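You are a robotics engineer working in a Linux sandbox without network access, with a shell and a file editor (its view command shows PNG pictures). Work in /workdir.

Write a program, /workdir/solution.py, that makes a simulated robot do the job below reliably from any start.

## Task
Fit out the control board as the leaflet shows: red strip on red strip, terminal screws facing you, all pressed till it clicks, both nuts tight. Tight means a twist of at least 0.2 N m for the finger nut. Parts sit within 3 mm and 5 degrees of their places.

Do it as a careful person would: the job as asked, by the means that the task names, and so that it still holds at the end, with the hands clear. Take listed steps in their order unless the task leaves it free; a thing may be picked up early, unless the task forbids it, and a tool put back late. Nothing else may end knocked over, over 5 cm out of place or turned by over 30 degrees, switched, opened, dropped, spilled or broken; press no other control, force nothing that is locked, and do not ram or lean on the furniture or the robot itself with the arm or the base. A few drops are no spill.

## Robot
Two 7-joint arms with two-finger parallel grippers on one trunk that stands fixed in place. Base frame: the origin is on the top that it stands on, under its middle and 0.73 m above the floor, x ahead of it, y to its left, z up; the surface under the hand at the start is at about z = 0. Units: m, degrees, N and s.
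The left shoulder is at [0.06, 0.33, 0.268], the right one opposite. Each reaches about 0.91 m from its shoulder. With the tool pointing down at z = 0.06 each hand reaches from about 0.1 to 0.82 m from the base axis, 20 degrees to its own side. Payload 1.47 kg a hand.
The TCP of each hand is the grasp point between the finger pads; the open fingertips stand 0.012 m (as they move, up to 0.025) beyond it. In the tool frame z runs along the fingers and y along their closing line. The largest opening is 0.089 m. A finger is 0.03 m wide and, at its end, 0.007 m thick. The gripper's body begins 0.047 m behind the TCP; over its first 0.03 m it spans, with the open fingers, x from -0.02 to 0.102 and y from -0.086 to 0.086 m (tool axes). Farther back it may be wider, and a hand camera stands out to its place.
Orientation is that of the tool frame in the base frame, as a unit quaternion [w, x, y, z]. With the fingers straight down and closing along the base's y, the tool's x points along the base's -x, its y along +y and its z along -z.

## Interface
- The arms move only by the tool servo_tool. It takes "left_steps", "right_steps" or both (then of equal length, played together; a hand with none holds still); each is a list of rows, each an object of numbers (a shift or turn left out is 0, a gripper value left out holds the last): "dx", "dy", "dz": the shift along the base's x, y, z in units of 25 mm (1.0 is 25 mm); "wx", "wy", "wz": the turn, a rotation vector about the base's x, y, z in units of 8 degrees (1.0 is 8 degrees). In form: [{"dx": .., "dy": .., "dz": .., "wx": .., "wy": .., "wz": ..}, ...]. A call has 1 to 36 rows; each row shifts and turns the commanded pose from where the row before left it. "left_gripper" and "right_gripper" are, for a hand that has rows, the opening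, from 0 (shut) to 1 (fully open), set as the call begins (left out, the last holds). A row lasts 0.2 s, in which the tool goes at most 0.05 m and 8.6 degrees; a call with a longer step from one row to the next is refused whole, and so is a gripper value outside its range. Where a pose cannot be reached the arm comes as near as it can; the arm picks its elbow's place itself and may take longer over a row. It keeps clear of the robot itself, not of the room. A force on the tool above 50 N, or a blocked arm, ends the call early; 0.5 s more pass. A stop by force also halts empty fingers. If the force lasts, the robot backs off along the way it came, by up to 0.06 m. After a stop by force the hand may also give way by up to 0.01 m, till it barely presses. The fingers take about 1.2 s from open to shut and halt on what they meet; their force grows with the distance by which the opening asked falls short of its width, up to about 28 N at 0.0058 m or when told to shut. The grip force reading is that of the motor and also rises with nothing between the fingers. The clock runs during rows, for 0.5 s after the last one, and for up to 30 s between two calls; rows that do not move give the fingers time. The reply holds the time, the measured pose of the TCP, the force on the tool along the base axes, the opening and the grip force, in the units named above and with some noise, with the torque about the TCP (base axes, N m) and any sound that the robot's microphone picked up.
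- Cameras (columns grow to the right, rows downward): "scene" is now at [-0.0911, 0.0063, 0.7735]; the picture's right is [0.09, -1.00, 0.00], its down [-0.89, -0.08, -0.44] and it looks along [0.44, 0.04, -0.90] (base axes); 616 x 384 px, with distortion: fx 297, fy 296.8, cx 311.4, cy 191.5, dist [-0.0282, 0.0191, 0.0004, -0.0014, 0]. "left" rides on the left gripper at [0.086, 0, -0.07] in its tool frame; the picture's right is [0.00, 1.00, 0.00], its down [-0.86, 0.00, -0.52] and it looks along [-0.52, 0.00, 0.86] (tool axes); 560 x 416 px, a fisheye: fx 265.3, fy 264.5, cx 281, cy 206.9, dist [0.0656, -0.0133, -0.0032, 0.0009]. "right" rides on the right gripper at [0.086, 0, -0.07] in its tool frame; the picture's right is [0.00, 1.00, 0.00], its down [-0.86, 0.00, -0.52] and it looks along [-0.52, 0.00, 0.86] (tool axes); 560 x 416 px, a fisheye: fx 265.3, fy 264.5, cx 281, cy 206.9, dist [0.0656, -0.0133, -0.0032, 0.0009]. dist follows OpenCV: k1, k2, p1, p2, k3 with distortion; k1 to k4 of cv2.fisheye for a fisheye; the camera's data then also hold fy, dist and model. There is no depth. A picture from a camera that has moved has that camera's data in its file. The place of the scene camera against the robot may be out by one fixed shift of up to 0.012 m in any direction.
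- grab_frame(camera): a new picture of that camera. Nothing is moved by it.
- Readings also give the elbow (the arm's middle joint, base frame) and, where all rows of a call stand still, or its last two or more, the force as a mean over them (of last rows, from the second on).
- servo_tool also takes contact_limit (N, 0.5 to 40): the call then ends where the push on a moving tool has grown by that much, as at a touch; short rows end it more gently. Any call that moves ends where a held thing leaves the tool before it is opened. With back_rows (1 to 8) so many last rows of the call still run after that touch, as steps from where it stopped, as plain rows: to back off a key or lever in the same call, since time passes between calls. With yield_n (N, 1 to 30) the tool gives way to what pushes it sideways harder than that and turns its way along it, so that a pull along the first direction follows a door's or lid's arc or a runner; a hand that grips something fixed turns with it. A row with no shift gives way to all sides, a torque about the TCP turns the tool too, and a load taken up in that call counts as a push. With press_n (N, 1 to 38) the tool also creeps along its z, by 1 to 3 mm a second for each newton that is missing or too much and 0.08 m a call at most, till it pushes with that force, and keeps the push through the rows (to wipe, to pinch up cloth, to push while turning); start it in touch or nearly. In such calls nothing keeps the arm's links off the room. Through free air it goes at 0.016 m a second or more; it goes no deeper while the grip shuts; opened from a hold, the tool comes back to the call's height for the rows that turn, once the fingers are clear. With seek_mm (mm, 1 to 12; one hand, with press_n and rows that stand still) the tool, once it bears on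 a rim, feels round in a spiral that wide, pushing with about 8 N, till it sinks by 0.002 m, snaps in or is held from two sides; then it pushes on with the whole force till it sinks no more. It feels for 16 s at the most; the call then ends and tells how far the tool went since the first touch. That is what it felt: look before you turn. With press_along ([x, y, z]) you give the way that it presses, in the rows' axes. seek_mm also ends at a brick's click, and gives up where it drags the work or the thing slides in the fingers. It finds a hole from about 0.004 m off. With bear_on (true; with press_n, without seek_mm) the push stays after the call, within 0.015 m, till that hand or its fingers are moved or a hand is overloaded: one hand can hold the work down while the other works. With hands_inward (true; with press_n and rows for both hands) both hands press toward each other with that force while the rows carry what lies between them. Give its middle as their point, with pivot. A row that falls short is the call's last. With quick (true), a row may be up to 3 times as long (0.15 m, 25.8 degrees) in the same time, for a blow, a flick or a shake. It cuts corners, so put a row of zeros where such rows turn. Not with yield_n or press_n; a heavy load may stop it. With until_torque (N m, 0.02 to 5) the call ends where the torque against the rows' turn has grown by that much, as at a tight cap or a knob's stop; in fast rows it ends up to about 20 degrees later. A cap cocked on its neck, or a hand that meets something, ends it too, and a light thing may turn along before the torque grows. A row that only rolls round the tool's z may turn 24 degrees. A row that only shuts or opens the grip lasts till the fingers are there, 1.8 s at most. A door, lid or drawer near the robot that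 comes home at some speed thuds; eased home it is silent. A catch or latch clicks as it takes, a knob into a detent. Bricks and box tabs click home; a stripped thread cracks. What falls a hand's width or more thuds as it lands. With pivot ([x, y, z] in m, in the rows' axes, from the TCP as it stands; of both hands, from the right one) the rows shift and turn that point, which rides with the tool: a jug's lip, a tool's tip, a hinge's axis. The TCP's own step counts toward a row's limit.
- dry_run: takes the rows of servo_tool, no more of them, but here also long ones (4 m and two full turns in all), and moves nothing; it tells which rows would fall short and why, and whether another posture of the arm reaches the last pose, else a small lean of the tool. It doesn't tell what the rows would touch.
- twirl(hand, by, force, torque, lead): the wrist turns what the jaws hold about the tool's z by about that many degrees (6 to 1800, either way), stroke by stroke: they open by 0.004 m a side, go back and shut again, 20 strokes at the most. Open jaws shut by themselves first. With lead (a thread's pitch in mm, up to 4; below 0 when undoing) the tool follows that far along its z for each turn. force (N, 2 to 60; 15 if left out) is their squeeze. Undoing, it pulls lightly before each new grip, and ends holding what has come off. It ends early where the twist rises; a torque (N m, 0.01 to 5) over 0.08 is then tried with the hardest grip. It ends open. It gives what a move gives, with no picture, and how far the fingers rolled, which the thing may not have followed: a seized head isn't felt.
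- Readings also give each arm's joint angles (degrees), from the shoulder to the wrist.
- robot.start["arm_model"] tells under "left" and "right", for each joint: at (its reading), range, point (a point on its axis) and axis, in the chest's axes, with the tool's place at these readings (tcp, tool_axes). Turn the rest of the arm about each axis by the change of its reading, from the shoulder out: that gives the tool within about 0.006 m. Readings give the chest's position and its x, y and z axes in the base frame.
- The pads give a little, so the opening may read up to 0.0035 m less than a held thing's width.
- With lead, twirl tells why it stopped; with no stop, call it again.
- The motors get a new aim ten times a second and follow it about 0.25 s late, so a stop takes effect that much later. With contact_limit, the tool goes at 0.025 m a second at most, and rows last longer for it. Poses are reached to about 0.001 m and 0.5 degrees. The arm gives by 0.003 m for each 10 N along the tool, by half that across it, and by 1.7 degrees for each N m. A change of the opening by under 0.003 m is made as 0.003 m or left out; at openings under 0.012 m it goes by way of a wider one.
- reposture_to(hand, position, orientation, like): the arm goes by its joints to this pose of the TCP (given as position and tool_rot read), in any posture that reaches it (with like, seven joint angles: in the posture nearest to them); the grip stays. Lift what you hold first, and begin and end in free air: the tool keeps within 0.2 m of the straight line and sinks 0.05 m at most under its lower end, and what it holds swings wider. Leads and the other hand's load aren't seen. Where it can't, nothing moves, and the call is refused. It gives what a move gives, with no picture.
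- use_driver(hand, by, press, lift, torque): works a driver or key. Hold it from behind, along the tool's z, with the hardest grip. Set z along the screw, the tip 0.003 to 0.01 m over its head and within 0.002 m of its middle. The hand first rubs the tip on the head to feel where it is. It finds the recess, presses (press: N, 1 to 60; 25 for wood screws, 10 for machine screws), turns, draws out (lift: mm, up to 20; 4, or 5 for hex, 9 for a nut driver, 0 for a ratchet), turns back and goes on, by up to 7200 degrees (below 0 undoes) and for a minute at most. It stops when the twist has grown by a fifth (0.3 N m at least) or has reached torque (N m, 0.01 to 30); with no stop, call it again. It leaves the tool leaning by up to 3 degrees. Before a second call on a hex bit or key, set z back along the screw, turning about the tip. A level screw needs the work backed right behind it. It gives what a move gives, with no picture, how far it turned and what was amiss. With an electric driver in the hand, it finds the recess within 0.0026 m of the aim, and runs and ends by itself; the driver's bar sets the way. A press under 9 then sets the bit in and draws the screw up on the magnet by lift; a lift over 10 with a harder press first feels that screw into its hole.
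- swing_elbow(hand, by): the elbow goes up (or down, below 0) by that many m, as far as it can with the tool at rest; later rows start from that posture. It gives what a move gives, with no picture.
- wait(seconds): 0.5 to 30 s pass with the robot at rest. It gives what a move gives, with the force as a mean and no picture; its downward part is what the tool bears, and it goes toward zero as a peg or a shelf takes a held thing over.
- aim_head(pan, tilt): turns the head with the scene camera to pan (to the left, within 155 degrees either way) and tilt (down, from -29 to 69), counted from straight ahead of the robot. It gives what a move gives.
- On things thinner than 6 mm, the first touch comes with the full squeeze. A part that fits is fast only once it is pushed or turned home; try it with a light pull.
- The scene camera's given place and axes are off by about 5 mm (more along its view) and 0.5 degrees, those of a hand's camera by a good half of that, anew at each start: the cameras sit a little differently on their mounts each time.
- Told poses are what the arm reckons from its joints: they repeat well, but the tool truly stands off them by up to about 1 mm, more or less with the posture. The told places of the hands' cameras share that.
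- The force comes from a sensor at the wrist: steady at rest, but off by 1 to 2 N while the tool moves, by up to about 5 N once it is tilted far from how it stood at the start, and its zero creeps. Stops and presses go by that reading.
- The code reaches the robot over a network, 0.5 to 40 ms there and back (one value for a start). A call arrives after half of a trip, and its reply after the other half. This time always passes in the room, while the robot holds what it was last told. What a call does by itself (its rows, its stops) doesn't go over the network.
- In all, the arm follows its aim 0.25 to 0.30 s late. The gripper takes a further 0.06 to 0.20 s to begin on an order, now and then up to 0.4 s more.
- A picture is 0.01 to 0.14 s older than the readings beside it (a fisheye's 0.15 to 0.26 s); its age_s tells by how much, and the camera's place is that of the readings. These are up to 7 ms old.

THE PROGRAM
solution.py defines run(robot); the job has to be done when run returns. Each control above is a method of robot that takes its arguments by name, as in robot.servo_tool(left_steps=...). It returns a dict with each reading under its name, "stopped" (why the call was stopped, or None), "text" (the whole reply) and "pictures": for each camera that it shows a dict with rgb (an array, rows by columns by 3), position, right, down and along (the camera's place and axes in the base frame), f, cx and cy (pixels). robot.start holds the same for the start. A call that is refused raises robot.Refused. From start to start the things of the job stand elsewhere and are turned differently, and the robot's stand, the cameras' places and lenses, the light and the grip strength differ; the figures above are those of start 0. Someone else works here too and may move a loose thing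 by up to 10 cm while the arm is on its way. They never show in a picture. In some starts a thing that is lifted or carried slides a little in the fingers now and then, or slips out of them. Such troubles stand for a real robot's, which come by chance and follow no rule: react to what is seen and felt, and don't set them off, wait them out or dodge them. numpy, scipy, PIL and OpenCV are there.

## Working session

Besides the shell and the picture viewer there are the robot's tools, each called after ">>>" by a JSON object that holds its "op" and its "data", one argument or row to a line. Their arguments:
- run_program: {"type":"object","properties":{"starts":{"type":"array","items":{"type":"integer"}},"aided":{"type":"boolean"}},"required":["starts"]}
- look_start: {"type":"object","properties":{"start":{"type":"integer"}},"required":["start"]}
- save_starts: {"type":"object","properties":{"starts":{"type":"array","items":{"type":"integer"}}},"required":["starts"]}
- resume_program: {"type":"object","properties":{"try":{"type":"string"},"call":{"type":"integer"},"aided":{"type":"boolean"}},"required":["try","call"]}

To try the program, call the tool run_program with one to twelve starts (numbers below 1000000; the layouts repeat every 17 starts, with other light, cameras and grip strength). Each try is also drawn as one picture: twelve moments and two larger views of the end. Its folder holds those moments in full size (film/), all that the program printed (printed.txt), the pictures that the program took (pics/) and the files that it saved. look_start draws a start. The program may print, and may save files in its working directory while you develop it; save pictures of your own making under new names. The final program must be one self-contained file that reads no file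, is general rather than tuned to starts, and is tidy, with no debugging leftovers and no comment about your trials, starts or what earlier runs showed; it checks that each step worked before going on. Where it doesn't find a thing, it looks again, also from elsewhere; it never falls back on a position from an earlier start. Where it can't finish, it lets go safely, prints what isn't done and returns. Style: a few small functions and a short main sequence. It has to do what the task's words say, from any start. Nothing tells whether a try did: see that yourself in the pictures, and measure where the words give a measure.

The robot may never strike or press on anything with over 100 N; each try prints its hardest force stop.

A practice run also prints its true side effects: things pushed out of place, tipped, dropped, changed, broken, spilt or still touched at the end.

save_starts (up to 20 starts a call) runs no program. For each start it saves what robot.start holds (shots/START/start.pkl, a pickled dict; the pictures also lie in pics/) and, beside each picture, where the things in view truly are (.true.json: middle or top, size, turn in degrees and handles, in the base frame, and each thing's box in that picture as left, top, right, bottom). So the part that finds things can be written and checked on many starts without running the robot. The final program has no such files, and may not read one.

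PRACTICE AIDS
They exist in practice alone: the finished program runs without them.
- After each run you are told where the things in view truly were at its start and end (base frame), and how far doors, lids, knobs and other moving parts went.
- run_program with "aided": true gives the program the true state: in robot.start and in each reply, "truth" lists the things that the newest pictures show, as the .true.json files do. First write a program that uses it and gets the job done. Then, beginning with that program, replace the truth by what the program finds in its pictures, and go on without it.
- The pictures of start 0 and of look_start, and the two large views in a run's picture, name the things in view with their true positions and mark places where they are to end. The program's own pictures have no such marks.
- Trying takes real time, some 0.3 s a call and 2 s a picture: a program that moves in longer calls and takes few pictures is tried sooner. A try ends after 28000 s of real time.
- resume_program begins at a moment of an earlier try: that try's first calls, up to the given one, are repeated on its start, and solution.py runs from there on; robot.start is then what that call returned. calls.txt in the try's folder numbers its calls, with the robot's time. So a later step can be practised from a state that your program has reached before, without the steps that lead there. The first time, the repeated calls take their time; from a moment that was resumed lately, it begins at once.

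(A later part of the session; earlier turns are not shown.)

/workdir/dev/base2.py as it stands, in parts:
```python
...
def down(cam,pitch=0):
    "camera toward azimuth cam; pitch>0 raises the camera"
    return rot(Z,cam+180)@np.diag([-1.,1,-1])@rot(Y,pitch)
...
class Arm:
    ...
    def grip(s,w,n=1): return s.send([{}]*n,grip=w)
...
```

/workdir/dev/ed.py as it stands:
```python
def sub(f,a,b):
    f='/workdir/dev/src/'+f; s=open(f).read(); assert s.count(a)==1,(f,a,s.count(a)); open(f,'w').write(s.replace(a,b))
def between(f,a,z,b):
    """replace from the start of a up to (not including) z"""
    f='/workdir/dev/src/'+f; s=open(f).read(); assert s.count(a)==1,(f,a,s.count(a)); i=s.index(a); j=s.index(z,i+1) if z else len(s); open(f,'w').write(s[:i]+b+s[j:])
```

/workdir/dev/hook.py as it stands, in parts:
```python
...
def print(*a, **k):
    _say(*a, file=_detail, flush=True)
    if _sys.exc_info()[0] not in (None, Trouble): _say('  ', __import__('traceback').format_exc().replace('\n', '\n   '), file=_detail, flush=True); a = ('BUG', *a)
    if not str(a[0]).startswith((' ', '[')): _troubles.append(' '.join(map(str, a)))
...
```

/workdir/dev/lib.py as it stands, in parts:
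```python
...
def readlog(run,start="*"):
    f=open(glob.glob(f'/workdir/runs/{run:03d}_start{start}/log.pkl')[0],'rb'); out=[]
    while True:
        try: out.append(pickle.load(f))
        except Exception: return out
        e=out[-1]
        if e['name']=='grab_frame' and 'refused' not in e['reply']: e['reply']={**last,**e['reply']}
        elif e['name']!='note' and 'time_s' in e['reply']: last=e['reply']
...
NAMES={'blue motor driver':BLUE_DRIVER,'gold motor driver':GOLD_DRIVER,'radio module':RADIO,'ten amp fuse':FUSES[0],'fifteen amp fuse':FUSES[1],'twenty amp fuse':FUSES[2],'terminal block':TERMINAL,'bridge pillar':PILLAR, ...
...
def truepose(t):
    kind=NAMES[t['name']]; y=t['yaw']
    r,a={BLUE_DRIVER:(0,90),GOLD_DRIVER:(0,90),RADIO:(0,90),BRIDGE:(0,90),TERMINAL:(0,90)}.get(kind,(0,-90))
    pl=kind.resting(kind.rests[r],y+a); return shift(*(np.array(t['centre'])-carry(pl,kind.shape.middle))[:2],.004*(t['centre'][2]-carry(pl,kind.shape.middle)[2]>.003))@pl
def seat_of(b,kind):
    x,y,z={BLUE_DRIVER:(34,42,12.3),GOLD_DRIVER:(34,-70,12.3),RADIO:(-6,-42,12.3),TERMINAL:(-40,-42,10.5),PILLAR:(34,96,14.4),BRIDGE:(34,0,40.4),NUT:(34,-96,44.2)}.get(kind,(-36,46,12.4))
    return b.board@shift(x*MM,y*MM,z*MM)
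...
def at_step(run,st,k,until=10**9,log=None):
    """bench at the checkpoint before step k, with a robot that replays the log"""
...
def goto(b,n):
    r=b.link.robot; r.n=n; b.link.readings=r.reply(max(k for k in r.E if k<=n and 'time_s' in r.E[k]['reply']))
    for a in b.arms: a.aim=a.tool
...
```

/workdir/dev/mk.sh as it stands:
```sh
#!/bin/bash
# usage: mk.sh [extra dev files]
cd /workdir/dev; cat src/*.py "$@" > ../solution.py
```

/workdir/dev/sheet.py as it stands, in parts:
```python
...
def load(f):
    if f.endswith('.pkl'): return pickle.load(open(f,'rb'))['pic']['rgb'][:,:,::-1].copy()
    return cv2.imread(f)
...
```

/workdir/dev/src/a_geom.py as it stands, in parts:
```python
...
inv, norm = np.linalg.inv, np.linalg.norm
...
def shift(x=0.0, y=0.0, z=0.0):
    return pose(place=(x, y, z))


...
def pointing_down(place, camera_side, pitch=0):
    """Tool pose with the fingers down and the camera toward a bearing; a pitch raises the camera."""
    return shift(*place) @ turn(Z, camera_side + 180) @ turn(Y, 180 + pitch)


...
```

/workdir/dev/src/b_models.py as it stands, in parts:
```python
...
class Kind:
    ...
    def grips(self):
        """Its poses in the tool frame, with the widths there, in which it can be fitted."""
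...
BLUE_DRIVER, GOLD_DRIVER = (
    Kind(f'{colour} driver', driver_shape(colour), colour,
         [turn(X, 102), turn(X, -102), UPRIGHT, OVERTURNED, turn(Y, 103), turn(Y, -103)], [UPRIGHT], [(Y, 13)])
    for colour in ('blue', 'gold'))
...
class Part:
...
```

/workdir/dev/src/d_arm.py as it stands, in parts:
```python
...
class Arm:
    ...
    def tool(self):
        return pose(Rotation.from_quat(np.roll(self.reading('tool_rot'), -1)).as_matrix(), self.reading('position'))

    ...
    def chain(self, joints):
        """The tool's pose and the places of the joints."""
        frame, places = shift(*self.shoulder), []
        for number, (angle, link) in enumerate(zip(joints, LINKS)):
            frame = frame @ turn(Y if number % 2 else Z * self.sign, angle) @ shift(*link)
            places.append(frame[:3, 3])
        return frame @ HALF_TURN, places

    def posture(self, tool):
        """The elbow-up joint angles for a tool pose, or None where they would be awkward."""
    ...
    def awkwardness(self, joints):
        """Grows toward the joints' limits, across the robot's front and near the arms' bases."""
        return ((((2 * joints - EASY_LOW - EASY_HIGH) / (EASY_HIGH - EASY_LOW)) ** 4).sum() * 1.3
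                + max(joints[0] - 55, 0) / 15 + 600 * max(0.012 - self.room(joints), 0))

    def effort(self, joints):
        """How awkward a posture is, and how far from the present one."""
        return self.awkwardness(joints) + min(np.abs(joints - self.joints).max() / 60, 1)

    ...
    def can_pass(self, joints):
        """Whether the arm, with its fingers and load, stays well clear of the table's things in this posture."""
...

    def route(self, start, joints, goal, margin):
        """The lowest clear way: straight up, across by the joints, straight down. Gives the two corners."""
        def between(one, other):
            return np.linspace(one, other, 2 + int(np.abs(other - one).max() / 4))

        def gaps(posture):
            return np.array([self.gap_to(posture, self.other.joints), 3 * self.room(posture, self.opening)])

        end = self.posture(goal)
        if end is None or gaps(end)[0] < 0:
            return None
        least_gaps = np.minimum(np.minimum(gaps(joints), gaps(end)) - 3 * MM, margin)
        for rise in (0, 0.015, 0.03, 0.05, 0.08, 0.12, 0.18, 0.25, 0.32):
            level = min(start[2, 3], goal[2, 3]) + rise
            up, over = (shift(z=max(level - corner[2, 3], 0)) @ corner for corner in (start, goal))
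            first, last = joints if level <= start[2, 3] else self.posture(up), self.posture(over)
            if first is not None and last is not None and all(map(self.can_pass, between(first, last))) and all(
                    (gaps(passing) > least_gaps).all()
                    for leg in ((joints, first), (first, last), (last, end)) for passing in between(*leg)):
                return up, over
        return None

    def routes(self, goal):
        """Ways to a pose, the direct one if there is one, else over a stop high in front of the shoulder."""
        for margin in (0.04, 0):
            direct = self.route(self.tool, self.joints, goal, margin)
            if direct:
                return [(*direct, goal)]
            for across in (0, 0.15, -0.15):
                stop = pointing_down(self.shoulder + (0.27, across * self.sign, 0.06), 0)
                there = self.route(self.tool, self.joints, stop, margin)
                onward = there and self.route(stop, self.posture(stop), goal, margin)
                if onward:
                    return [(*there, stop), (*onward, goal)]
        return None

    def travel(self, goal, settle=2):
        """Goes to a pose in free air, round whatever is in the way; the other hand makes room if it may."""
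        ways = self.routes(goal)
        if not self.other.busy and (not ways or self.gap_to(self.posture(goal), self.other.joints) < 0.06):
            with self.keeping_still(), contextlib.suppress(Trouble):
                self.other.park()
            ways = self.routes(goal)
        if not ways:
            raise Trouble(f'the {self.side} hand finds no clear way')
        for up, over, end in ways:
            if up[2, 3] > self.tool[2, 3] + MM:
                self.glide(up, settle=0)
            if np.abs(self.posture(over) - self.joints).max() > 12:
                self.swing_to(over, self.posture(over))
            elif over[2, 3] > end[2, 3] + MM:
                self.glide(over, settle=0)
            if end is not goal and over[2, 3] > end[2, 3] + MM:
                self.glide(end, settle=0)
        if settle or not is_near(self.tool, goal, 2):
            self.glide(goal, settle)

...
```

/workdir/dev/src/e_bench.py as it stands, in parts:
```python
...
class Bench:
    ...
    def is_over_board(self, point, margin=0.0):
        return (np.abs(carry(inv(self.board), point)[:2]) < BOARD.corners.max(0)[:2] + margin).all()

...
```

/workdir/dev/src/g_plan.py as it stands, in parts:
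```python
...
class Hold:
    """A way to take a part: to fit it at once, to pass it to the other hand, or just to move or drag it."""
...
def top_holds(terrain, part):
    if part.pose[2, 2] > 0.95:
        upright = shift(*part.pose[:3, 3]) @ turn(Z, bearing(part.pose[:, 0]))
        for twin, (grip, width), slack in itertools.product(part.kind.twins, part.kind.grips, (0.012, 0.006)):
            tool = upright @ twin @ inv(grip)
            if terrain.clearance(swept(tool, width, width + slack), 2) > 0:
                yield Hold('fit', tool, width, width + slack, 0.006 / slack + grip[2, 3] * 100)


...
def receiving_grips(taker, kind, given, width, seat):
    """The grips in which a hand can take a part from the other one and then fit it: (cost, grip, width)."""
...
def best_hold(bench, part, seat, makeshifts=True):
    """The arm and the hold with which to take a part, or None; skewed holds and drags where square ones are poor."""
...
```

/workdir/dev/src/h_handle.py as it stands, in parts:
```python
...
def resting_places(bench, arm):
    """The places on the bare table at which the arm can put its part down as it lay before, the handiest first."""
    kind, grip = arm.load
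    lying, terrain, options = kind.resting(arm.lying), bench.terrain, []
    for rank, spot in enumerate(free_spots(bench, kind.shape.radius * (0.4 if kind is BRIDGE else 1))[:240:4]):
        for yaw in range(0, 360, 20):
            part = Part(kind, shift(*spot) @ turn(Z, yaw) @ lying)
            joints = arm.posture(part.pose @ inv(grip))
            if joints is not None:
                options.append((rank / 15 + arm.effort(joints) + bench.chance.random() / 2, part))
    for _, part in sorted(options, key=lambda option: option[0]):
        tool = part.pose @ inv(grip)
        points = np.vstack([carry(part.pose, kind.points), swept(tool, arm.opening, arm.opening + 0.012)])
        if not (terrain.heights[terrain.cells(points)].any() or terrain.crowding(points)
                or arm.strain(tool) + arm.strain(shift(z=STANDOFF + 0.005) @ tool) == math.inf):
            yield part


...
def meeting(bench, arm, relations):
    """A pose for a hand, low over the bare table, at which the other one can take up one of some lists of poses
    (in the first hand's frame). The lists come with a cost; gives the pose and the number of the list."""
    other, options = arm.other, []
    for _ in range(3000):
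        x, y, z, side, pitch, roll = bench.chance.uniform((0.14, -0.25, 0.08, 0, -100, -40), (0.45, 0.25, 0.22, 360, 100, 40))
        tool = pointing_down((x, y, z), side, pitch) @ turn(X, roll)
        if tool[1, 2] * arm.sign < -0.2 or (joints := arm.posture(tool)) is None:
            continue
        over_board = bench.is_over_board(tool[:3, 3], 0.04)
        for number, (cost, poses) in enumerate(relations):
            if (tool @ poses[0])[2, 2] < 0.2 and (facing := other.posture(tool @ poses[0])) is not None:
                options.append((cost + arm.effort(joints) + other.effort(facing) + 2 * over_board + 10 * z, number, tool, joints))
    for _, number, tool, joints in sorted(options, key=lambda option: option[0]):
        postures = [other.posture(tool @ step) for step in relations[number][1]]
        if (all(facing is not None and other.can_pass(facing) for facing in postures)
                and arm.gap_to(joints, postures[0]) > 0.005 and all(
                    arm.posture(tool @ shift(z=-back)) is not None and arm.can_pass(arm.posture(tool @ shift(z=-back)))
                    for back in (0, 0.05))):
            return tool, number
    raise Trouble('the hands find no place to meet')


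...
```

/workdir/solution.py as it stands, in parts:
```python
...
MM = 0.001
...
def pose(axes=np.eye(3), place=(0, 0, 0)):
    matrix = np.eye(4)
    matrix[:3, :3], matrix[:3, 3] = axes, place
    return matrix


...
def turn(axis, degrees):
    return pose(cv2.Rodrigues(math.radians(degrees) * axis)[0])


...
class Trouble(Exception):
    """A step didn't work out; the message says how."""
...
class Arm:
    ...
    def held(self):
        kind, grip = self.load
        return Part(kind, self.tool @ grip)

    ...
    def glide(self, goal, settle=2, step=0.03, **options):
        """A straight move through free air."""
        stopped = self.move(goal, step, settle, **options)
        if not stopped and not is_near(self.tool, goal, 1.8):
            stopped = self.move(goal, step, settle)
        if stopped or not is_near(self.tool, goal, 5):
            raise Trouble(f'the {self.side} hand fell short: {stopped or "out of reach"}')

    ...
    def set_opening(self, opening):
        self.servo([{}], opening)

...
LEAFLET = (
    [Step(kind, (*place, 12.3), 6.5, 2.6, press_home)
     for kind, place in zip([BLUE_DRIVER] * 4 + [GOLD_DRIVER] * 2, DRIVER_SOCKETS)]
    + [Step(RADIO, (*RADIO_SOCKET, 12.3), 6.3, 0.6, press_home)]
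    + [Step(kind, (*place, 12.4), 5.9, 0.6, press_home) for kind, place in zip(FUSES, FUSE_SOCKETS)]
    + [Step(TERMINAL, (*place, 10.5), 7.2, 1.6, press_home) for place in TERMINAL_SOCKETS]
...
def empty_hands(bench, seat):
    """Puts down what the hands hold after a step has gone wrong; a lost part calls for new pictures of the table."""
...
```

```bash
cd /workdir/dev; export OMP_NUM_THREADS=1 OPENBLAS_NUM_THREADS=1; cat > e1.py <<'E'
from ed import *
sub('d_arm.py','''    def route(self, start, joints, goal, margin):
        """The lowest clear way: straight up, across by the joints, straight down. Gives the two corners."""''','''    def route(self, start, joints, goal, margin, ceiling):
        """The lowest clear way: straight up, across by the joints, straight down. Gives the two corners."""''')
sub('d_arm.py','''        for rise in (0, 0.015, 0.03, 0.05, 0.08, 0.12, 0.18, 0.25, 0.32):
            level = min(start[2, 3], goal[2, 3]) + rise
''','''        levels = min(start[2, 3], goal[2, 3]) + np.array([0, 0.015, 0.03, 0.05, 0.08, 0.12, 0.18, 0.25, 0.32])
        for level in np.unique(np.minimum(levels, ceiling)):
''')
between('d_arm.py','    def routes(self, goal):','    def travel(','''    def stops(self, goal, ceiling):
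        """Poses at which a journey may be broken: beside its straight way, or else high in front of the shoulder."""
        if ceiling == math.inf:
            return [pointing_down(self.shoulder + (0.27, aside * self.sign, 0.06), 0) for aside in (0, 0.15, -0.15)]
        passing = [self.chain(self.joints + share * (self.posture(goal) - self.joints))[0] for share in (0.5, 0.2, 0.8)]
        stops = [shift(x, y, ceiling - tool[2, 3]) @ tool
                 for x, y in ((0, 0), (-0.06, 0), (0, 0.08), (0, -0.08), (0.06, 0), (-0.12, 0)) for tool in passing]
        return [stop for stop in stops if self.posture(stop) is not None and self.can_pass(self.posture(stop))]

    def routes(self, goal):
        """Ways to a pose, the direct one if there is one, else over a stop. A load is kept as low as it can be."""
        if self.posture(goal) is None:
            return None
        low = [(0.03, max(self.tool[2, 3], goal[2, 3]) + rise) for rise in (0.035, 0.085) if self.load]
        for limits in (*low, (0.04, math.inf), (0, math.inf)):
            direct = self.route(self.tool, self.joints, goal, *limits)
            if direct:
                return [(*direct, goal)]
            for stop in self.stops(goal, limits[1]):
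                there = self.route(self.tool, self.joints, stop, *limits)
                onward = there and self.route(stop, self.posture(stop), goal, *limits)
                if onward:
                    return [(*there, stop), (*onward, goal)]
        return None

''')
E
PYTHONPATH=. python3 e1.py; cat > t_c.py <<'E'
from lib import *
out=[]
for st in map(int,sys.argv[1:]):
    run=22; full=readlog(run,st); log=[e for e in full if e['name']!='note' and 'time_s' in e['reply'] and e['name']!='grab_frame']
    ks=sorted(int(f.split('_s')[-1][:-4]) for f in glob.glob(f'/workdir/runs/{run:03d}_start{st}/cp_s*.pkl'))
    ns=[pickle.loads(zlib.decompress(open(f'/workdir/runs/{run:03d}_start{st}/cp_s{k}.pkl','rb').read()))['n'] for k in ks]
    def key(e):
        sd=e['args'].get('hand') or ('left' if 'left_steps' in e['args'] else 'right')
        return sd if 'travel' in e['stack'] and 'park' not in e['stack'] else None
    cur=None
    for sd,grp in itertools.groupby(enumerate(log),key=lambda ie:key(ie[1])):
        grp=list(grp)
        if sd is None: continue
        p=log[grp[0][0]-1]; q=p['reply']; last=grp[-1][1]
        if not(q[sd+'_grip_force']>8 and q[sd+'_opening']>.002 and last['reply'][sd+'_opening']>.002): continue
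        top=max(e['reply'][sd+'_position'][2] for _,e in grp); ends=max(q[sd+'_position'][2],last['reply'][sd+'_position'][2])
        if top<ends+.04: out.append((top,top,ends)); continue
        k=max(k for k,n in zip(ks,ns) if n<=p['n'])
        if cur!=k: b=at_step(run,st,k,log=full); cur=k
        a=b.arms[sd=='right']; goto(b,last['n']); goal=a.tool; goto(b,p['n']); a.load=(BLUE_DRIVER,shift(z=.005)@BLUE_DRIVER.grips[0][0]@shift(z=.01)); a.other.load=None; t=time.time()
        w=a.routes(goal); new=max(c[2,3] for x in w for c in x) if w else np.nan; out.append((top,max(new,ends),ends))
        print(st,p['n'],next(s for s in last['stack'] if s in('hand_over','line_up','set_down')),sd[0],'ends',round(ends*1000),'old',round(top*1000),'new',np.round(new*1000),w and len(w),'cpu %.1f'%(time.time()-t),(a.tool[:3,3]*1000).round(),(goal[:3,3]*1000).round(),flush=True) if not new<.17 else None
out=np.array(out); print(len(out),[[int((out[:,i]>h).sum()) for h in(.14,.17,.2,.25)] for i in range(3)])
E
(python3 t_c.py 18 20 26 27 > /tmp/a.txt &  python3 t_c.py 30 31 33 63 > /tmp/b.txt; wait); cat /tmp/a.txt /tmp/b.txt | cut -c1-140
```

```text
18 685 line_up r ends 147 old 282 new 182.0 2 cpu 0.2 [ 419. -241.  147.] [300.   6. 102.]
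20 127 line_up l ends 103 old 352 new 188.0 2 cpu 0.4 [378. 197. 103.] [274.  40. 101.]
20 360 line_up l ends 142 old 283 new 176.0 2 cpu 0.1 [282. 264. 142.] [275. -44. 102.]
20 405 set_down r ends 75 old 328 new 328.0 2 cpu 0.4 [ 265. -392.   74.] [291. 318.  75.]
20 429 hand_over r ends 110 old 328 new 195.0 2 cpu 0.5 [286. 322.  74.] [ 306. -186.  110.]
26 91 hand_over l ends 187 old 255 new 222.0 2 cpu 0.1 [443. -78.  74.] [388. 167. 187.]
26 254 hand_over l ends 159 old 328 new 328.0 2 cpu 1.8 [ 109. -148.   71.] [ 351. -232.  159.]
26 445 hand_over l ends 136 old 251 new 171.0 2 cpu 0.2 [188. -95.  71.] [442. 212. 136.]
26 591 hand_over r ends 145 old 191 new 180.0 1 cpu 0.0 [ 378. -331.   71.] [393. 231. 145.]
26 673 hand_over l ends 146 old 254 new 180.0 2 cpu 0.1 [ 283. -210.   74.] [360. 186. 146.]
26 1057 line_up l ends 131 old 261 new 216.0 2 cpu 0.3 [520. 272.  80.] [375. -76. 131.]
27 122 line_up l ends 183 old 223 new 218.0 1 cpu 0.0 [437. 200. 183.] [324.  90. 103.]
27 411 hand_over l ends 150 old 328 new 185.0 2 cpu 0.6 [ 193. -195.   73.] [445. 244. 150.]
27 672 hand_over r ends 137 old 327 new 172.0 1 cpu 0.1 [266. 181.  71.] [ 342. -170.  137.]
27 844 hand_over l ends 183 old 328 new 218.0 2 cpu 0.2 [ 230. -177.   71.] [414. 192. 183.]
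117 [[43, 32, 22, 17], [43, 27, 10, 2], [53, 31, 7, 0]]
30 119 hand_over r ends 152 old 322 new 236.0 2 cpu 0.4 [ 555. -429.   72.] [216.  33. 152.]
30 418 line_up l ends 210 old 328 new 246.0 2 cpu 0.2 [423. 250. 210.] [ 373. -249.  104.]
33 165 hand_over r ends 168 old 329 new 203.0 2 cpu 0.2 [  86. -166.   75.] [408. 178. 168.]
33 396 hand_over r ends 142 old 191 new 177.0 1 cpu 0.1 [ 502. -336.   71.] [ 411. -146.  142.]
33 686 hand_over l ends 147 old 322 new 182.0 2 cpu 0.1 [ 301. -164.   71.] [449. 246. 147.]
63 88 hand_over r ends 156 old 322 new 191.0 2 cpu 0.1 [ 450. -402.   71.] [401.  95. 156.]
63 230 line_up l ends 162 old 222 new 197.0 2 cpu 0.1 [375. 115. 162.] [ 324. -115.  101.]
63 293 line_up l ends 161 old 222 new 196.0 2 cpu 0.1 [380. 184. 161.] [ 325. -143.  103.]
63 357 line_up l ends 108 old 353 new 193.0 2 cpu 0.4 [396. 148. 108.] [ 325. -172.  103.]
63 419 line_up l ends 150 old 282 new 185.0 2 cpu 0.1 [336. 140. 150.] [ 324. -200.  102.]
175 [[45, 29, 18, 13], [41, 21, 5, 0], [62, 22, 6, 0]]
```

```bash
cd /workdir/dev; export OMP_NUM_THREADS=1 OPENBLAS_NUM_THREADS=1; cat > e1.py <<'E'
from ed import *
sub('h_handle.py','''        over_board = bench.is_over_board(tool[:3, 3], 0.04)
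''','''        own = arm.effort(joints) + 2 * bench.is_over_board(tool[:3, 3], 0.04) + ZW * z
''')
sub('h_handle.py',"options.append((cost + arm.effort(joints) + other.effort(facing) + 2 * over_board + 10 * z, number, tool, joints))","options.append((cost + own + other.effort(facing), number, tool, joints))")
sub('h_handle.py',"options.append((rank / 15 + arm.effort(joints) + bench.chance.random() / 2, part))","options.append((rank / 15 + 3 * norm(spot - arm.tool[:3, 3]) + arm.effort(joints) + bench.chance.random() / 2, part))")
E
PYTHONPATH=. python3 e1.py; cat > t_c.py <<'E'
from lib import *
import lib
LAY=pickle.load(open('/workdir/v/layouts.pkl','rb')); R={10:[],25:[],40:[]}
for st in map(int,sys.argv[1:]):
    b=at_step(22,st,0)
    for t in LAY[st%17][3:]:
        if t['name'] not in NAMES: continue
        p=Part(NAMES[t['name']],truepose(t)); seat=seat_of(b,p.kind); plan=best_hold(b,p,seat,False)
        if plan and plan[1].purpose=='pass':
            a,h=plan; given=inv(h.tool)@p.pose; a.load=(p.kind,given); grips=receiving_grips(a.other,p.kind,given,h.width,seat)
            for w in R:
                lib.ZW=w; t0=time.time(); rel=[(c,[given@inv(g)@shift(z=-k) for k in(.06,0)]) for c,g,_ in grips]
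                tool,n=meeting(b,a,rel); R[w].append((tool[2,3],a.awkwardness(a.posture(tool)),a.other.awkwardness(a.other.posture(tool@rel[n][1][0])),b.is_over_board(tool[:3,3],.02),time.time()-t0))
            a.load=None
for w,v in R.items(): v=np.array(v,float); print(w,len(v),'z',np.percentile(v[:,0],[10,50,90,100]),'awk',v[:,1:3].mean(0),v[:,1:3].max(0),'over board',v[:,3].mean(),'cpu',v[:,4].mean())
E
(python3 t_c.py 18 20 26 > /tmp/a.txt &  python3 t_c.py 27 30 63 > /tmp/b.txt; wait); cat /tmp/a.txt /tmp/b.txt | cut -c1-160
```

```text
10 26 z [0.117 0.147 0.187 0.211] awk [0.408 0.391] [1.754 0.939] over board 0.0 cpu 1.5774104870282686
25 26 z [0.095 0.134 0.16  0.194] awk [0.609 0.476] [1.922 1.   ] over board 0.0 cpu 1.5667671607090876
40 26 z [0.101 0.12  0.153 0.188] awk [0.674 0.621] [2.458 2.04 ] over board 0.0 cpu 1.5829725632300744
10 22 z [0.115 0.137 0.185 0.188] awk [0.413 0.419] [1.255 1.173] over board 0.0 cpu 1.6739817207509822
25 22 z [0.093 0.124 0.167 0.178] awk [0.724 0.387] [2.155 1.294] over board 0.0 cpu 1.6784296360882847
40 22 z [0.086 0.108 0.144 0.161] awk [0.785 0.52 ] [2.458 1.986] over board 0.0 cpu 1.685906464403326
```

```bash
cd /workdir/dev; export OMP_NUM_THREADS=1 OPENBLAS_NUM_THREADS=1; cat > e1.py <<'E'
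from ed import *
sub('h_handle.py',"ZW * z","30 * z")
sub('h_handle.py',"(0.45, 0.25, 0.22, 360, 100, 40)","(0.45, 0.25, 0.2, 360, 100, 40)")
sub('g_plan.py',"    if part.pose[2, 2] > 0.95:","    if part.pose[2, 2] > 0.99:")
sub('g_plan.py',"""                yield Hold('fit', tool, width, width + slack, 0.006 / slack + grip[2, 3] * 100)""",
"""                shallowness = (grip - part.kind.grips[0][0])[2, 3] / MM
                yield Hold('fit', tool, width, width + slack, 3 + 0.006 / slack + shallowness / 2)""")
E
PYTHONPATH=. python3 e1.py; cat > x9.py <<'E'

# ---- stress test of the recovery: parts are let go on purpose (development only)
import random as _rnd
ATTEMPTS = 7
_x = dict(pending=0, rng=None)
def _drop(arm):
    _x['pending'] -= 1
    print('   DROP', arm.link.robot.n, arm.load[0].name, (arm.held.middle / MM).round(), flush=True)
    arm.set_opening(arm.opening + 0.012); arm.set_opening(0)
    raise Trouble('TEST drop')
_swing = Arm.swing_to
def _swing_to(self, goal, joints):
    if self.load and _x['pending'] > 0 and _x['rng'].random() < 0.55:
        mid = self.joints + _x['rng'].uniform(0.3, 1) * (joints - self.joints)
        _swing(self, self.chain(mid)[0], mid); _drop(self)
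    _swing(self, goal, joints)
Arm.swing_to = _swing_to
_enter0 = enter
def enter(arm, *a):
    if _x['pending'] > 0:
        arm.glide(shift(_x['rng'].uniform(-.012, .012), _x['rng'].uniform(-.012, .012)) @ turn(Z, 0) @ arm.aim); _drop(arm)
    return _enter0(arm, *a)
_persist0 = persist
def persist(bench, task, step=None):
    if _x['rng'] is None: _x['rng'] = _rnd.Random(str(bench.link.readings['right_position']) + str(bench.link.readings['left_position']))
    if step:
        k = next(i for i, s in enumerate(LEAFLET) if s is step)
        _x['pending'] = int(_x['rng'].random() < {6: .6, 13: .5, 14: .5, 15: 1, 16: .5, 17: .5}.get(k, .2))
    try: return _persist0(bench, task, step)
    except Trouble as t:
        print('GAVE UP', t)
        with contextlib.suppress(Trouble): empty_hands(bench, None)
E
./mk.sh hook.py x9.py; python3 -c "import ast;ast.parse(open('/workdir/solution.py').read())"; rm -rf old/src_run23; cp -r src old/src_run23
```

```text
(no output)
```

>>> {"op": "run_program", "data": {
  "starts": [19,21,22,23,24,25,28,34,37],
  "aided": true
}}

```text
start 19: the program ran to its end; ended at 75 s after 67 calls; force stops 0; side effects: none; picture: runs/023_start19/film.png
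truly, at the start (base frame, m): bridge pillar middle [0.186, 0.311, 0.013], turned 124.0 degrees; bridge pillar middle [0.215, -0.042, 0.013], turned -108.0 degrees; fan bridge middle [0.373, 0.216, 0.007], turned -2.0 degrees; blue motor driver middle [0.29, -0.137, 0.007], turned -38.0 degrees; blue motor driver middle [0.421, -0.019, 0.007], turned -168.0 degrees; blue motor driver middle [0.241, -0.358, 0.007], turned 176.0 degrees; blue motor driver middle [0.11, 0.032, 0.007], turned 3.0 degrees; gold motor driver middle [0.426, -0.323, 0.007], turned 139.0 degrees; gold motor driver middle [0.175, -0.177, 0.007], turned 156.0 degrees; radio module middle [0.44, 0.29, 0.007], turned -88.0 degrees; ten amp fuse middle [0.19, -0.228, 0.002], turned -167.0 degrees; fifteen amp fuse middle [0.266, -0.247, 0.002], turned -51.0 degrees; twenty amp fuse middle [0.469, 0.041, 0.002], turned -28.0 degrees; terminal block middle [0.34, 0.138, 0.006], turned -7.0 degrees; terminal block middle [0.153, -0.248, 0.006], turned -31.0 degrees; terminal block middle [0.228, 0.048, 0.006], turned 2.0 degrees
truly, at the end (base frame, m): bridge pillar middle [0.186, 0.311, 0.013], turned 124.0 degrees; bridge pillar middle [0.215, -0.042, 0.013], turned -108.0 degrees; fan bridge middle [0.373, 0.216, 0.007], turned -2.0 degrees; blue motor driver middle [0.29, -0.137, 0.007], turned -38.0 degrees; blue motor driver middle [0.421, -0.019, 0.007], turned -168.0 degrees; blue motor driver middle [0.241, -0.358, 0.007], turned 176.0 degrees; blue motor driver middle [0.11, 0.032, 0.007], turned 3.0 degrees; gold motor driver middle [0.426, -0.323, 0.007], turned 139.0 degrees; gold motor driver middle [0.175, -0.177, 0.007], turned 156.0 degrees; radio module middle [0.44, 0.29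, 0.007], turned -88.0 degrees; ten amp fuse middle [0.19, -0.228, 0.002], turned -167.0 degrees; fifteen amp fuse middle [0.266, -0.247, 0.002], turned -51.0 degrees; twenty amp fuse middle [0.469, 0.041, 0.002], turned -28.0 degrees; terminal block middle [0.34, 0.138, 0.006], turned -7.0 degrees; terminal block middle [0.153, -0.248, 0.006], turned -31.0 degrees; terminal block middle [0.228, 0.048, 0.006], turned 2.0 degrees
152 troubles; GAVE UP 7 attempts at the finger nut have failed calls 67 real 65 cpu 2 MB 149

start 21: the program ran to its end; ended at 75 s after 67 calls; force stops 0; side effects: none; picture: runs/023_start21/film.png
truly, at the start (base frame, m): bridge pillar middle [0.407, 0.268, 0.013], turned 68.0 degrees; bridge pillar middle [0.437, 0.206, 0.013], turned -58.0 degrees; fan bridge middle [0.309, 0.327, 0.007], turned -4.0 degrees; blue motor driver middle [0.121, 0.109, 0.007], turned -128.0 degrees; blue motor driver middle [0.461, -0.175, 0.007], turned -89.0 degrees; blue motor driver middle [0.168, -0.195, 0.007], turned -88.0 degrees; blue motor driver middle [0.147, 0.043, 0.007], turned 103.0 degrees; gold motor driver middle [0.451, 0.143, 0.007], turned 172.0 degrees; gold motor driver middle [0.242, -0.013, 0.007], turned -51.0 degrees; radio module middle [0.173, 0.19, 0.007], turned -7.0 degrees; ten amp fuse middle [0.376, -0.057, 0.006], turned 73.0 degrees; fifteen amp fuse middle [0.185, -0.154, 0.002], turned -145.0 degrees; twenty amp fuse middle [0.075, 0.048, 0.002], turned -67.0 degrees; terminal block middle [0.206, 0.125, 0.006], turned -90.0 degrees; terminal block middle [0.449, 0.086, 0.006], turned 81.0 degrees; terminal block middle [0.41, -0.244, 0.006], turned 5.0 degrees
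truly, at the end (base frame, m): bridge pillar middle [0.407, 0.268, 0.013], turned 68.0 degrees; bridge pillar middle [0.437, 0.206, 0.013], turned -58.0 degrees; fan bridge middle [0.309, 0.327, 0.007], turned -4.0 degrees; blue motor driver middle [0.121, 0.109, 0.007], turned -128.0 degrees; blue motor driver middle [0.461, -0.175, 0.007], turned -89.0 degrees; blue motor driver middle [0.168, -0.195, 0.007], turned -88.0 degrees; blue motor driver middle [0.147, 0.043, 0.007], turned 103.0 degrees; gold motor driver middle [0.451, 0.143, 0.007], turned 172.0 degrees; gold motor driver middle [0.242, -0.013, 0.007], turned -51.0 degrees; radio module middle [0.173, 0.19, 0.007], turned -7.0 degrees; ten amp fuse middle [0.376, -0.057, 0.006], turned 73.0 degrees; fifteen amp fuse middle [0.185, -0.154, 0.002], turned -145.0 degrees; twenty amp fuse middle [0.075, 0.048, 0.002], turned -67.0 degrees; terminal block middle [0.206, 0.125, 0.006], turned -90.0 degrees; terminal block middle [0.449, 0.086, 0.006], turned 81.0 degrees; terminal block middle [0.41, -0.244, 0.006], turned 5.0 degrees
152 troubles; GAVE UP 7 attempts at the finger nut have failed calls 67 real 58 cpu 2 MB 149

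start 22: the program ran to its end; ended at 73 s after 67 calls; force stops 0; side effects: none; picture: runs/023_start22/film.png
truly, at the start (base frame, m): bridge pillar middle [0.327, 0.127, 0.013], turned -144.0 degrees; bridge pillar middle [0.441, 0.328, 0.013], turned 21.0 degrees; fan bridge middle [0.257, 0.341, 0.007], turned 36.0 degrees; blue motor driver middle [0.234, -0.264, 0.007], turned -38.0 degrees; blue motor driver middle [0.254, -0.148, 0.007], turned -17.0 degrees; blue motor driver middle [0.15, 0.055, 0.007], turned -171.0 degrees; blue motor driver middle [0.135, 0.099, 0.007], turned -143.0 degrees; gold motor driver middle [0.269, -0.359, 0.007], turned 146.0 degrees; gold motor driver middle [0.41, -0.056, 0.007], turned -119.0 degrees; radio module middle [0.106, -0.067, 0.007], turned 109.0 degrees; ten amp fuse middle [0.215, -0.379, 0.002], turned 152.0 degrees; fifteen amp fuse middle [0.17, -0.106, 0.002], turned -33.0 degrees; twenty amp fuse middle [0.196, 0.134, 0.002], turned 161.0 degrees; terminal block middle [0.234, -0.212, 0.006], turned 167.0 degrees; terminal block middle [0.373, -0.033, 0.006], turned 179.0 degrees; terminal block middle [0.482, -0.311, 0.006], turned -36.0 degrees
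truly, at the end (base frame, m): bridge pillar middle [0.327, 0.127, 0.013], turned -144.0 degrees; bridge pillar middle [0.441, 0.328, 0.013], turned 21.0 degrees; fan bridge middle [0.257, 0.341, 0.007], turned 36.0 degrees; blue motor driver middle [0.234, -0.264, 0.007], turned -38.0 degrees; blue motor driver middle [0.254, -0.148, 0.007], turned -17.0 degrees; blue motor driver middle [0.15, 0.055, 0.007], turned -171.0 degrees; blue motor driver middle [0.135, 0.099, 0.007], turned -143.0 degrees; gold motor driver middle [0.269, -0.359, 0.007], turned 146.0 degrees; gold motor driver middle [0.41, -0.056, 0.007], turned -119.0 degrees; radio module middle [0.106, -0.067, 0.007], turned 109.0 degrees; ten amp fuse middle [0.215, -0.379, 0.002], turned 152.0 degrees; fifteen amp fuse middle [0.17, -0.106, 0.002], turned -33.0 degrees; twenty amp fuse middle [0.196, 0.134, 0.002], turned 161.0 degrees; terminal block middle [0.234, -0.212, 0.006], turned 167.0 degrees; terminal block middle [0.373, -0.033, 0.006], turned 179.0 degrees; terminal block middle [0.482, -0.311, 0.006], turned -36.0 degrees
152 troubles; GAVE UP 7 attempts at the finger nut have failed calls 67 real 64 cpu 2 MB 149

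start 23: the program ran to its end; ended at 73 s after 67 calls; force stops 0; side effects: none; picture: runs/023_start23/film.png
truly, at the start (base frame, m): bridge pillar middle [0.221, 0.128, 0.013], turned -62.0 degrees; bridge pillar middle [0.579, 0.238, 0.013], turned 53.0 degrees; fan bridge middle [0.275, 0.271, 0.007], turned 99.0 degrees; blue motor driver middle [0.291, -0.127, 0.007], turned -91.0 degrees; blue motor driver middle [0.164, -0.024, 0.007], turned -133.0 degrees; blue motor driver middle [0.315, -0.166, 0.007], turned 83.0 degrees; blue motor driver middle [0.219, -0.167, 0.007], turned 18.0 degrees; gold motor driver middle [0.477, -0.01, 0.007], turned -154.0 degrees; gold motor driver middle [0.254, -0.235, 0.007], turned 175.0 degrees; radio module middle [0.364, 0.277, 0.007], turned 34.0 degrees; ten amp fuse middle [0.245, 0.051, 0.002], turned 52.0 degrees; fifteen amp fuse middle [0.308, -0.279, 0.002], turned 167.0 degrees; twenty amp fuse middle [0.486, -0.217, 0.002], turned 25.0 degrees; terminal block middle [0.364, -0.357, 0.006], turned 90.0 degrees; terminal block middle [0.208, -0.094, 0.006], turned 174.0 degrees; terminal block middle [0.213, -0.035, 0.006], turned 99.0 degrees
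truly, at the end (base frame, m): bridge pillar middle [0.221, 0.128, 0.013], turned -62.0 degrees; bridge pillar middle [0.579, 0.238, 0.013], turned 53.0 degrees; fan bridge middle [0.275, 0.271, 0.007], turned 99.0 degrees; blue motor driver middle [0.291, -0.127, 0.007], turned -91.0 degrees; blue motor driver middle [0.164, -0.024, 0.007], turned -133.0 degrees; blue motor driver middle [0.315, -0.166, 0.007], turned 83.0 degrees; blue motor driver middle [0.219, -0.167, 0.007], turned 18.0 degrees; gold motor driver middle [0.477, -0.01, 0.007], turned -154.0 degrees; gold motor driver middle [0.254, -0.235, 0.007], turned 175.0 degrees; radio module middle [0.364, 0.277, 0.007], turned 34.0 degrees; ten amp fuse middle [0.245, 0.051, 0.002], turned 52.0 degrees; fifteen amp fuse middle [0.308, -0.279, 0.002], turned 167.0 degrees; twenty amp fuse middle [0.486, -0.217, 0.002], turned 25.0 degrees; terminal block middle [0.364, -0.357, 0.006], turned 90.0 degrees; terminal block middle [0.208, -0.094, 0.006], turned 174.0 degrees; terminal block middle [0.213, -0.035, 0.006], turned 99.0 degrees
152 troubles; GAVE UP 7 attempts at the finger nut have failed calls 67 real 61 cpu 2 MB 149

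start 24: the program ran to its end; ended at 74 s after 67 calls; force stops 0; side effects: none; picture: runs/023_start24/film.png
truly, at the start (base frame, m): bridge pillar middle [0.401, 0.255, 0.013], turned 89.0 degrees; bridge pillar middle [0.448, -0.037, 0.013], turned 97.0 degrees; fan bridge middle [0.183, 0.039, 0.007], turned 41.0 degrees; blue motor driver middle [0.187, -0.431, 0.007], turned -137.0 degrees; blue motor driver middle [0.251, -0.241, 0.007], turned -73.0 degrees; blue motor driver middle [0.327, -0.286, 0.007], turned 2.0 degrees; blue motor driver middle [0.166, -0.137, 0.007], turned -55.0 degrees; gold motor driver middle [0.284, -0.393, 0.007], turned -173.0 degrees; gold motor driver middle [0.262, -0.135, 0.007], turned 79.0 degrees; radio module middle [0.098, 0.176, 0.007], turned -54.0 degrees; ten amp fuse middle [0.44, -0.131, 0.002], turned 68.0 degrees; fifteen amp fuse middle [0.228, -0.129, 0.002], turned 76.0 degrees; twenty amp fuse middle [0.349, -0.487, 0.002], turned -85.0 degrees; terminal block middle [0.27, -0.316, 0.006], turned 49.0 degrees; terminal block middle [0.194, -0.19, 0.006], turned -39.0 degrees; terminal block middle [0.163, -0.261, 0.006], turned -125.0 degrees
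truly, at the end (base frame, m): bridge pillar middle [0.401, 0.255, 0.013], turned 89.0 degrees; bridge pillar middle [0.448, -0.037, 0.013], turned 97.0 degrees; fan bridge middle [0.183, 0.039, 0.007], turned 41.0 degrees; blue motor driver middle [0.187, -0.431, 0.007], turned -137.0 degrees; blue motor driver middle [0.251, -0.241, 0.007], turned -73.0 degrees; blue motor driver middle [0.327, -0.286, 0.007], turned 2.0 degrees; blue motor driver middle [0.166, -0.137, 0.007], turned -55.0 degrees; gold motor driver middle [0.284, -0.393, 0.007], turned -173.0 degrees; gold motor driver middle [0.262, -0.135, 0.007], turned 79.0 degrees; radio module middle [0.098, 0.176, 0.007], turned -54.0 degrees; ten amp fuse middle [0.44, -0.131, 0.002], turned 68.0 degrees; fifteen amp fuse middle [0.228, -0.129, 0.002], turned 76.0 degrees; twenty amp fuse middle [0.349, -0.487, 0.002], turned -85.0 degrees; terminal block middle [0.27, -0.316, 0.006], turned 49.0 degrees; terminal block middle [0.194, -0.19, 0.006], turned -39.0 degrees; terminal block middle [0.163, -0.261, 0.006], turned -125.0 degrees
152 troubles; GAVE UP 7 attempts at the finger nut have failed calls 67 real 62 cpu 1 MB 152

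start 25: the program ran to its end; ended at 73 s after 67 calls; force stops 0; side effects: none; picture: runs/023_start25/film.png
truly, at the start (base frame, m): bridge pillar middle [0.427, 0.198, 0.013], turned 12.0 degrees; bridge pillar middle [0.239, 0.133, 0.013], turned 31.0 degrees; fan bridge middle [0.292, 0.225, 0.007], turned 1.0 degrees; blue motor driver middle [0.291, -0.271, 0.007], turned 139.0 degrees; blue motor driver middle [0.544, -0.284, 0.007], turned -80.0 degrees; blue motor driver middle [0.275, -0.156, 0.007], turned -65.0 degrees; blue motor driver middle [0.128, -0.114, 0.007], turned -33.0 degrees; gold motor driver middle [0.212, 0.063, 0.007], turned -47.0 degrees; gold motor driver middle [0.348, -0.36, 0.007], turned -27.0 degrees; radio module middle [0.385, 0.397, 0.007], turned 117.0 degrees; ten amp fuse middle [0.428, 0.076, 0.002], turned -100.0 degrees; fifteen amp fuse middle [0.198, -0.143, 0.002], turned -23.0 degrees; twenty amp fuse middle [0.273, -0.32, 0.002], turned 76.0 degrees; terminal block middle [0.386, -0.273, 0.006], turned 112.0 degrees; terminal block middle [0.223, -0.289, 0.006], turned -173.0 degrees; terminal block middle [0.486, -0.262, 0.006], turned -60.0 degrees
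truly, at the end (base frame, m): bridge pillar middle [0.427, 0.198, 0.013], turned 12.0 degrees; bridge pillar middle [0.239, 0.133, 0.013], turned 31.0 degrees; fan bridge middle [0.292, 0.225, 0.007], turned 1.0 degrees; blue motor driver middle [0.291, -0.271, 0.007], turned 139.0 degrees; blue motor driver middle [0.544, -0.284, 0.007], turned -80.0 degrees; blue motor driver middle [0.275, -0.156, 0.007], turned -65.0 degrees; blue motor driver middle [0.128, -0.114, 0.007], turned -33.0 degrees; gold motor driver middle [0.212, 0.063, 0.007], turned -47.0 degrees; gold motor driver middle [0.348, -0.36, 0.007], turned -27.0 degrees; radio module middle [0.385, 0.397, 0.007], turned 117.0 degrees; ten amp fuse middle [0.428, 0.076, 0.002], turned -100.0 degrees; fifteen amp fuse middle [0.198, -0.143, 0.002], turned -23.0 degrees; twenty amp fuse middle [0.273, -0.32, 0.002], turned 76.0 degrees; terminal block middle [0.386, -0.273, 0.006], turned 112.0 degrees; terminal block middle [0.223, -0.289, 0.006], turned -173.0 degrees; terminal block middle [0.486, -0.262, 0.006], turned -60.0 degrees
152 troubles; GAVE UP 7 attempts at the finger nut have failed calls 67 real 61 cpu 2 MB 149

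start 28: the program ran to its end; ended at 72 s after 67 calls; force stops 0; side effects: none; picture: runs/023_start28/film.png
truly, at the start (base frame, m): bridge pillar middle [0.454, 0.048, 0.013], turned -68.0 degrees; bridge pillar middle [0.18, 0.068, 0.013], turned 84.0 degrees; fan bridge middle [0.367, 0.216, 0.007], turned 22.0 degrees; blue motor driver middle [0.216, -0.071, 0.007], turned 177.0 degrees; blue motor driver middle [0.207, 0.141, 0.007], turned -74.0 degrees; blue motor driver middle [0.157, -0.046, 0.007], turned -38.0 degrees; blue motor driver middle [0.225, -0.01, 0.007], turned -11.0 degrees; gold motor driver middle [0.125, 0.112, 0.007], turned 134.0 degrees; gold motor driver middle [0.276, -0.263, 0.007], turned 142.0 degrees; radio module middle [0.242, 0.32, 0.007], turned 61.0 degrees; ten amp fuse middle [0.48, -0.295, 0.002], turned -150.0 degrees; fifteen amp fuse middle [0.144, -0.112, 0.002], turned -9.0 degrees; twenty amp fuse middle [0.235, -0.187, 0.002], turned -4.0 degrees; terminal block middle [0.089, -0.056, 0.006], turned -33.0 degrees; terminal block middle [0.455, -0.21, 0.006], turned 162.0 degrees; terminal block middle [0.469, -0.073, 0.006], turned -57.0 degrees
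truly, at the end (base frame, m): bridge pillar middle [0.454, 0.048, 0.013], turned -68.0 degrees; bridge pillar middle [0.18, 0.068, 0.013], turned 84.0 degrees; fan bridge middle [0.367, 0.216, 0.007], turned 22.0 degrees; blue motor driver middle [0.216, -0.071, 0.007], turned 177.0 degrees; blue motor driver middle [0.207, 0.141, 0.007], turned -74.0 degrees; blue motor driver middle [0.157, -0.046, 0.007], turned -38.0 degrees; blue motor driver middle [0.225, -0.01, 0.007], turned -11.0 degrees; gold motor driver middle [0.125, 0.112, 0.007], turned 134.0 degrees; gold motor driver middle [0.276, -0.263, 0.007], turned 142.0 degrees; radio module middle [0.242, 0.32, 0.007], turned 61.0 degrees; ten amp fuse middle [0.48, -0.295, 0.002], turned -150.0 degrees; fifteen amp fuse middle [0.144, -0.112, 0.002], turned -9.0 degrees; twenty amp fuse middle [0.235, -0.187, 0.002], turned -4.0 degrees; terminal block middle [0.089, -0.056, 0.006], turned -33.0 degrees; terminal block middle [0.455, -0.21, 0.006], turned 162.0 degrees; terminal block middle [0.469, -0.073, 0.006], turned -57.0 degrees
152 troubles; GAVE UP 7 attempts at the finger nut have failed calls 67 real 59 cpu 2 MB 149

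start 34: the program ran to its end; ended at 72 s after 67 calls; force stops 0; side effects: none; picture: runs/023_start34/film.png
truly, at the start (base frame, m): bridge pillar middle [0.392, 0.396, 0.013], turned 100.0 degrees; bridge pillar middle [0.469, 0.136, 0.013], turned -34.0 degrees; fan bridge middle [0.341, 0.26, 0.007], turned -12.0 degrees; blue motor driver middle [0.179, 0.193, 0.007], turned 58.0 degrees; blue motor driver middle [0.443, -0.018, 0.007], turned -76.0 degrees; blue motor driver middle [0.117, -0.12, 0.007], turned 14.0 degrees; blue motor driver middle [0.28, -0.115, 0.007], turned 111.0 degrees; gold motor driver middle [0.282, -0.288, 0.007], turned 57.0 degrees; gold motor driver middle [0.146, -0.008, 0.007], turned -76.0 degrees; radio module middle [0.492, 0.085, 0.007], turned 147.0 degrees; ten amp fuse middle [0.196, -0.046, 0.002], turned -86.0 degrees; fifteen amp fuse middle [0.473, -0.211, 0.002], turned 52.0 degrees; twenty amp fuse middle [0.219, -0.092, 0.002], turned -130.0 degrees; terminal block middle [0.437, 0.068, 0.006], turned 151.0 degrees; terminal block middle [0.213, -0.235, 0.006], turned 102.0 degrees; terminal block middle [0.191, 0.008, 0.006], turned 132.0 degrees
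truly, at the end (base frame, m): bridge pillar middle [0.392, 0.396, 0.013], turned 100.0 degrees; bridge pillar middle [0.469, 0.136, 0.013], turned -34.0 degrees; fan bridge middle [0.341, 0.26, 0.007], turned -12.0 degrees; blue motor driver middle [0.179, 0.193, 0.007], turned 58.0 degrees; blue motor driver middle [0.443, -0.018, 0.007], turned -76.0 degrees; blue motor driver middle [0.117, -0.12, 0.007], turned 14.0 degrees; blue motor driver middle [0.28, -0.115, 0.007], turned 111.0 degrees; gold motor driver middle [0.282, -0.288, 0.007], turned 57.0 degrees; gold motor driver middle [0.146, -0.008, 0.007], turned -76.0 degrees; radio module middle [0.492, 0.085, 0.007], turned 147.0 degrees; ten amp fuse middle [0.196, -0.046, 0.002], turned -86.0 degrees; fifteen amp fuse middle [0.473, -0.211, 0.002], turned 52.0 degrees; twenty amp fuse middle [0.219, -0.092, 0.002], turned -130.0 degrees; terminal block middle [0.437, 0.068, 0.006], turned 151.0 degrees; terminal block middle [0.213, -0.235, 0.006], turned 102.0 degrees; terminal block middle [0.191, 0.008, 0.006], turned 132.0 degrees
152 troubles; GAVE UP 7 attempts at the finger nut have failed calls 67 real 62 cpu 2 MB 152

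start 37: the program ran to its end; ended at 73 s after 67 calls; force stops 0; side effects: none; picture: runs/023_start37/film.png
truly, at the start (base frame, m): bridge pillar middle [0.136, -0.049, 0.013], turned -105.0 degrees; bridge pillar middle [0.353, 0.098, 0.013], turned -163.0 degrees; fan bridge middle [0.248, 0.172, 0.007], turned 1.0 degrees; blue motor driver middle [0.121, 0.064, 0.007], turned -66.0 degrees; blue motor driver middle [0.097, -0.021, 0.007], turned 10.0 degrees; blue motor driver middle [0.207, 0.118, 0.007], turned 81.0 degrees; blue motor driver middle [0.322, 0.052, 0.008], turned 151.0 degrees; gold motor driver middle [0.302, -0.337, 0.007], turned 174.0 degrees; gold motor driver middle [0.269, -0.395, 0.007], turned -23.0 degrees; radio module middle [0.09, 0.164, 0.007], turned 75.0 degrees; ten amp fuse middle [0.169, -0.179, 0.002], turned -8.0 degrees; fifteen amp fuse middle [0.37, -0.19, 0.002], turned 34.0 degrees; twenty amp fuse middle [0.133, -0.248, 0.002], turned -22.0 degrees; terminal block middle [0.173, -0.221, 0.006], turned -21.0 degrees; terminal block middle [0.366, -0.087, 0.006], turned 21.0 degrees; terminal block middle [0.084, -0.135, 0.006], turned 152.0 degrees
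truly, at the end (base frame, m): bridge pillar middle [0.136, -0.049, 0.013], turned -105.0 degrees; bridge pillar middle [0.353, 0.098, 0.013], turned -163.0 degrees; fan bridge middle [0.248, 0.172, 0.007], turned 1.0 degrees; blue motor driver middle [0.121, 0.064, 0.007], turned -66.0 degrees; blue motor driver middle [0.097, -0.021, 0.007], turned 10.0 degrees; blue motor driver middle [0.207, 0.118, 0.007], turned 81.0 degrees; blue motor driver middle [0.322, 0.052, 0.008], turned 151.0 degrees; gold motor driver middle [0.302, -0.337, 0.007], turned 174.0 degrees; gold motor driver middle [0.269, -0.395, 0.007], turned -23.0 degrees; radio module middle [0.09, 0.164, 0.007], turned 75.0 degrees; ten amp fuse middle [0.169, -0.179, 0.002], turned -8.0 degrees; fifteen amp fuse middle [0.37, -0.19, 0.002], turned 34.0 degrees; twenty amp fuse middle [0.133, -0.248, 0.002], turned -22.0 degrees; terminal block middle [0.173, -0.221, 0.006], turned -21.0 degrees; terminal block middle [0.366, -0.087, 0.006], turned 21.0 degrees; terminal block middle [0.084, -0.135, 0.006], turned 152.0 degrees
152 troubles; GAVE UP 7 attempts at the finger nut have failed calls 67 real 66 cpu 2 MB 149
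```

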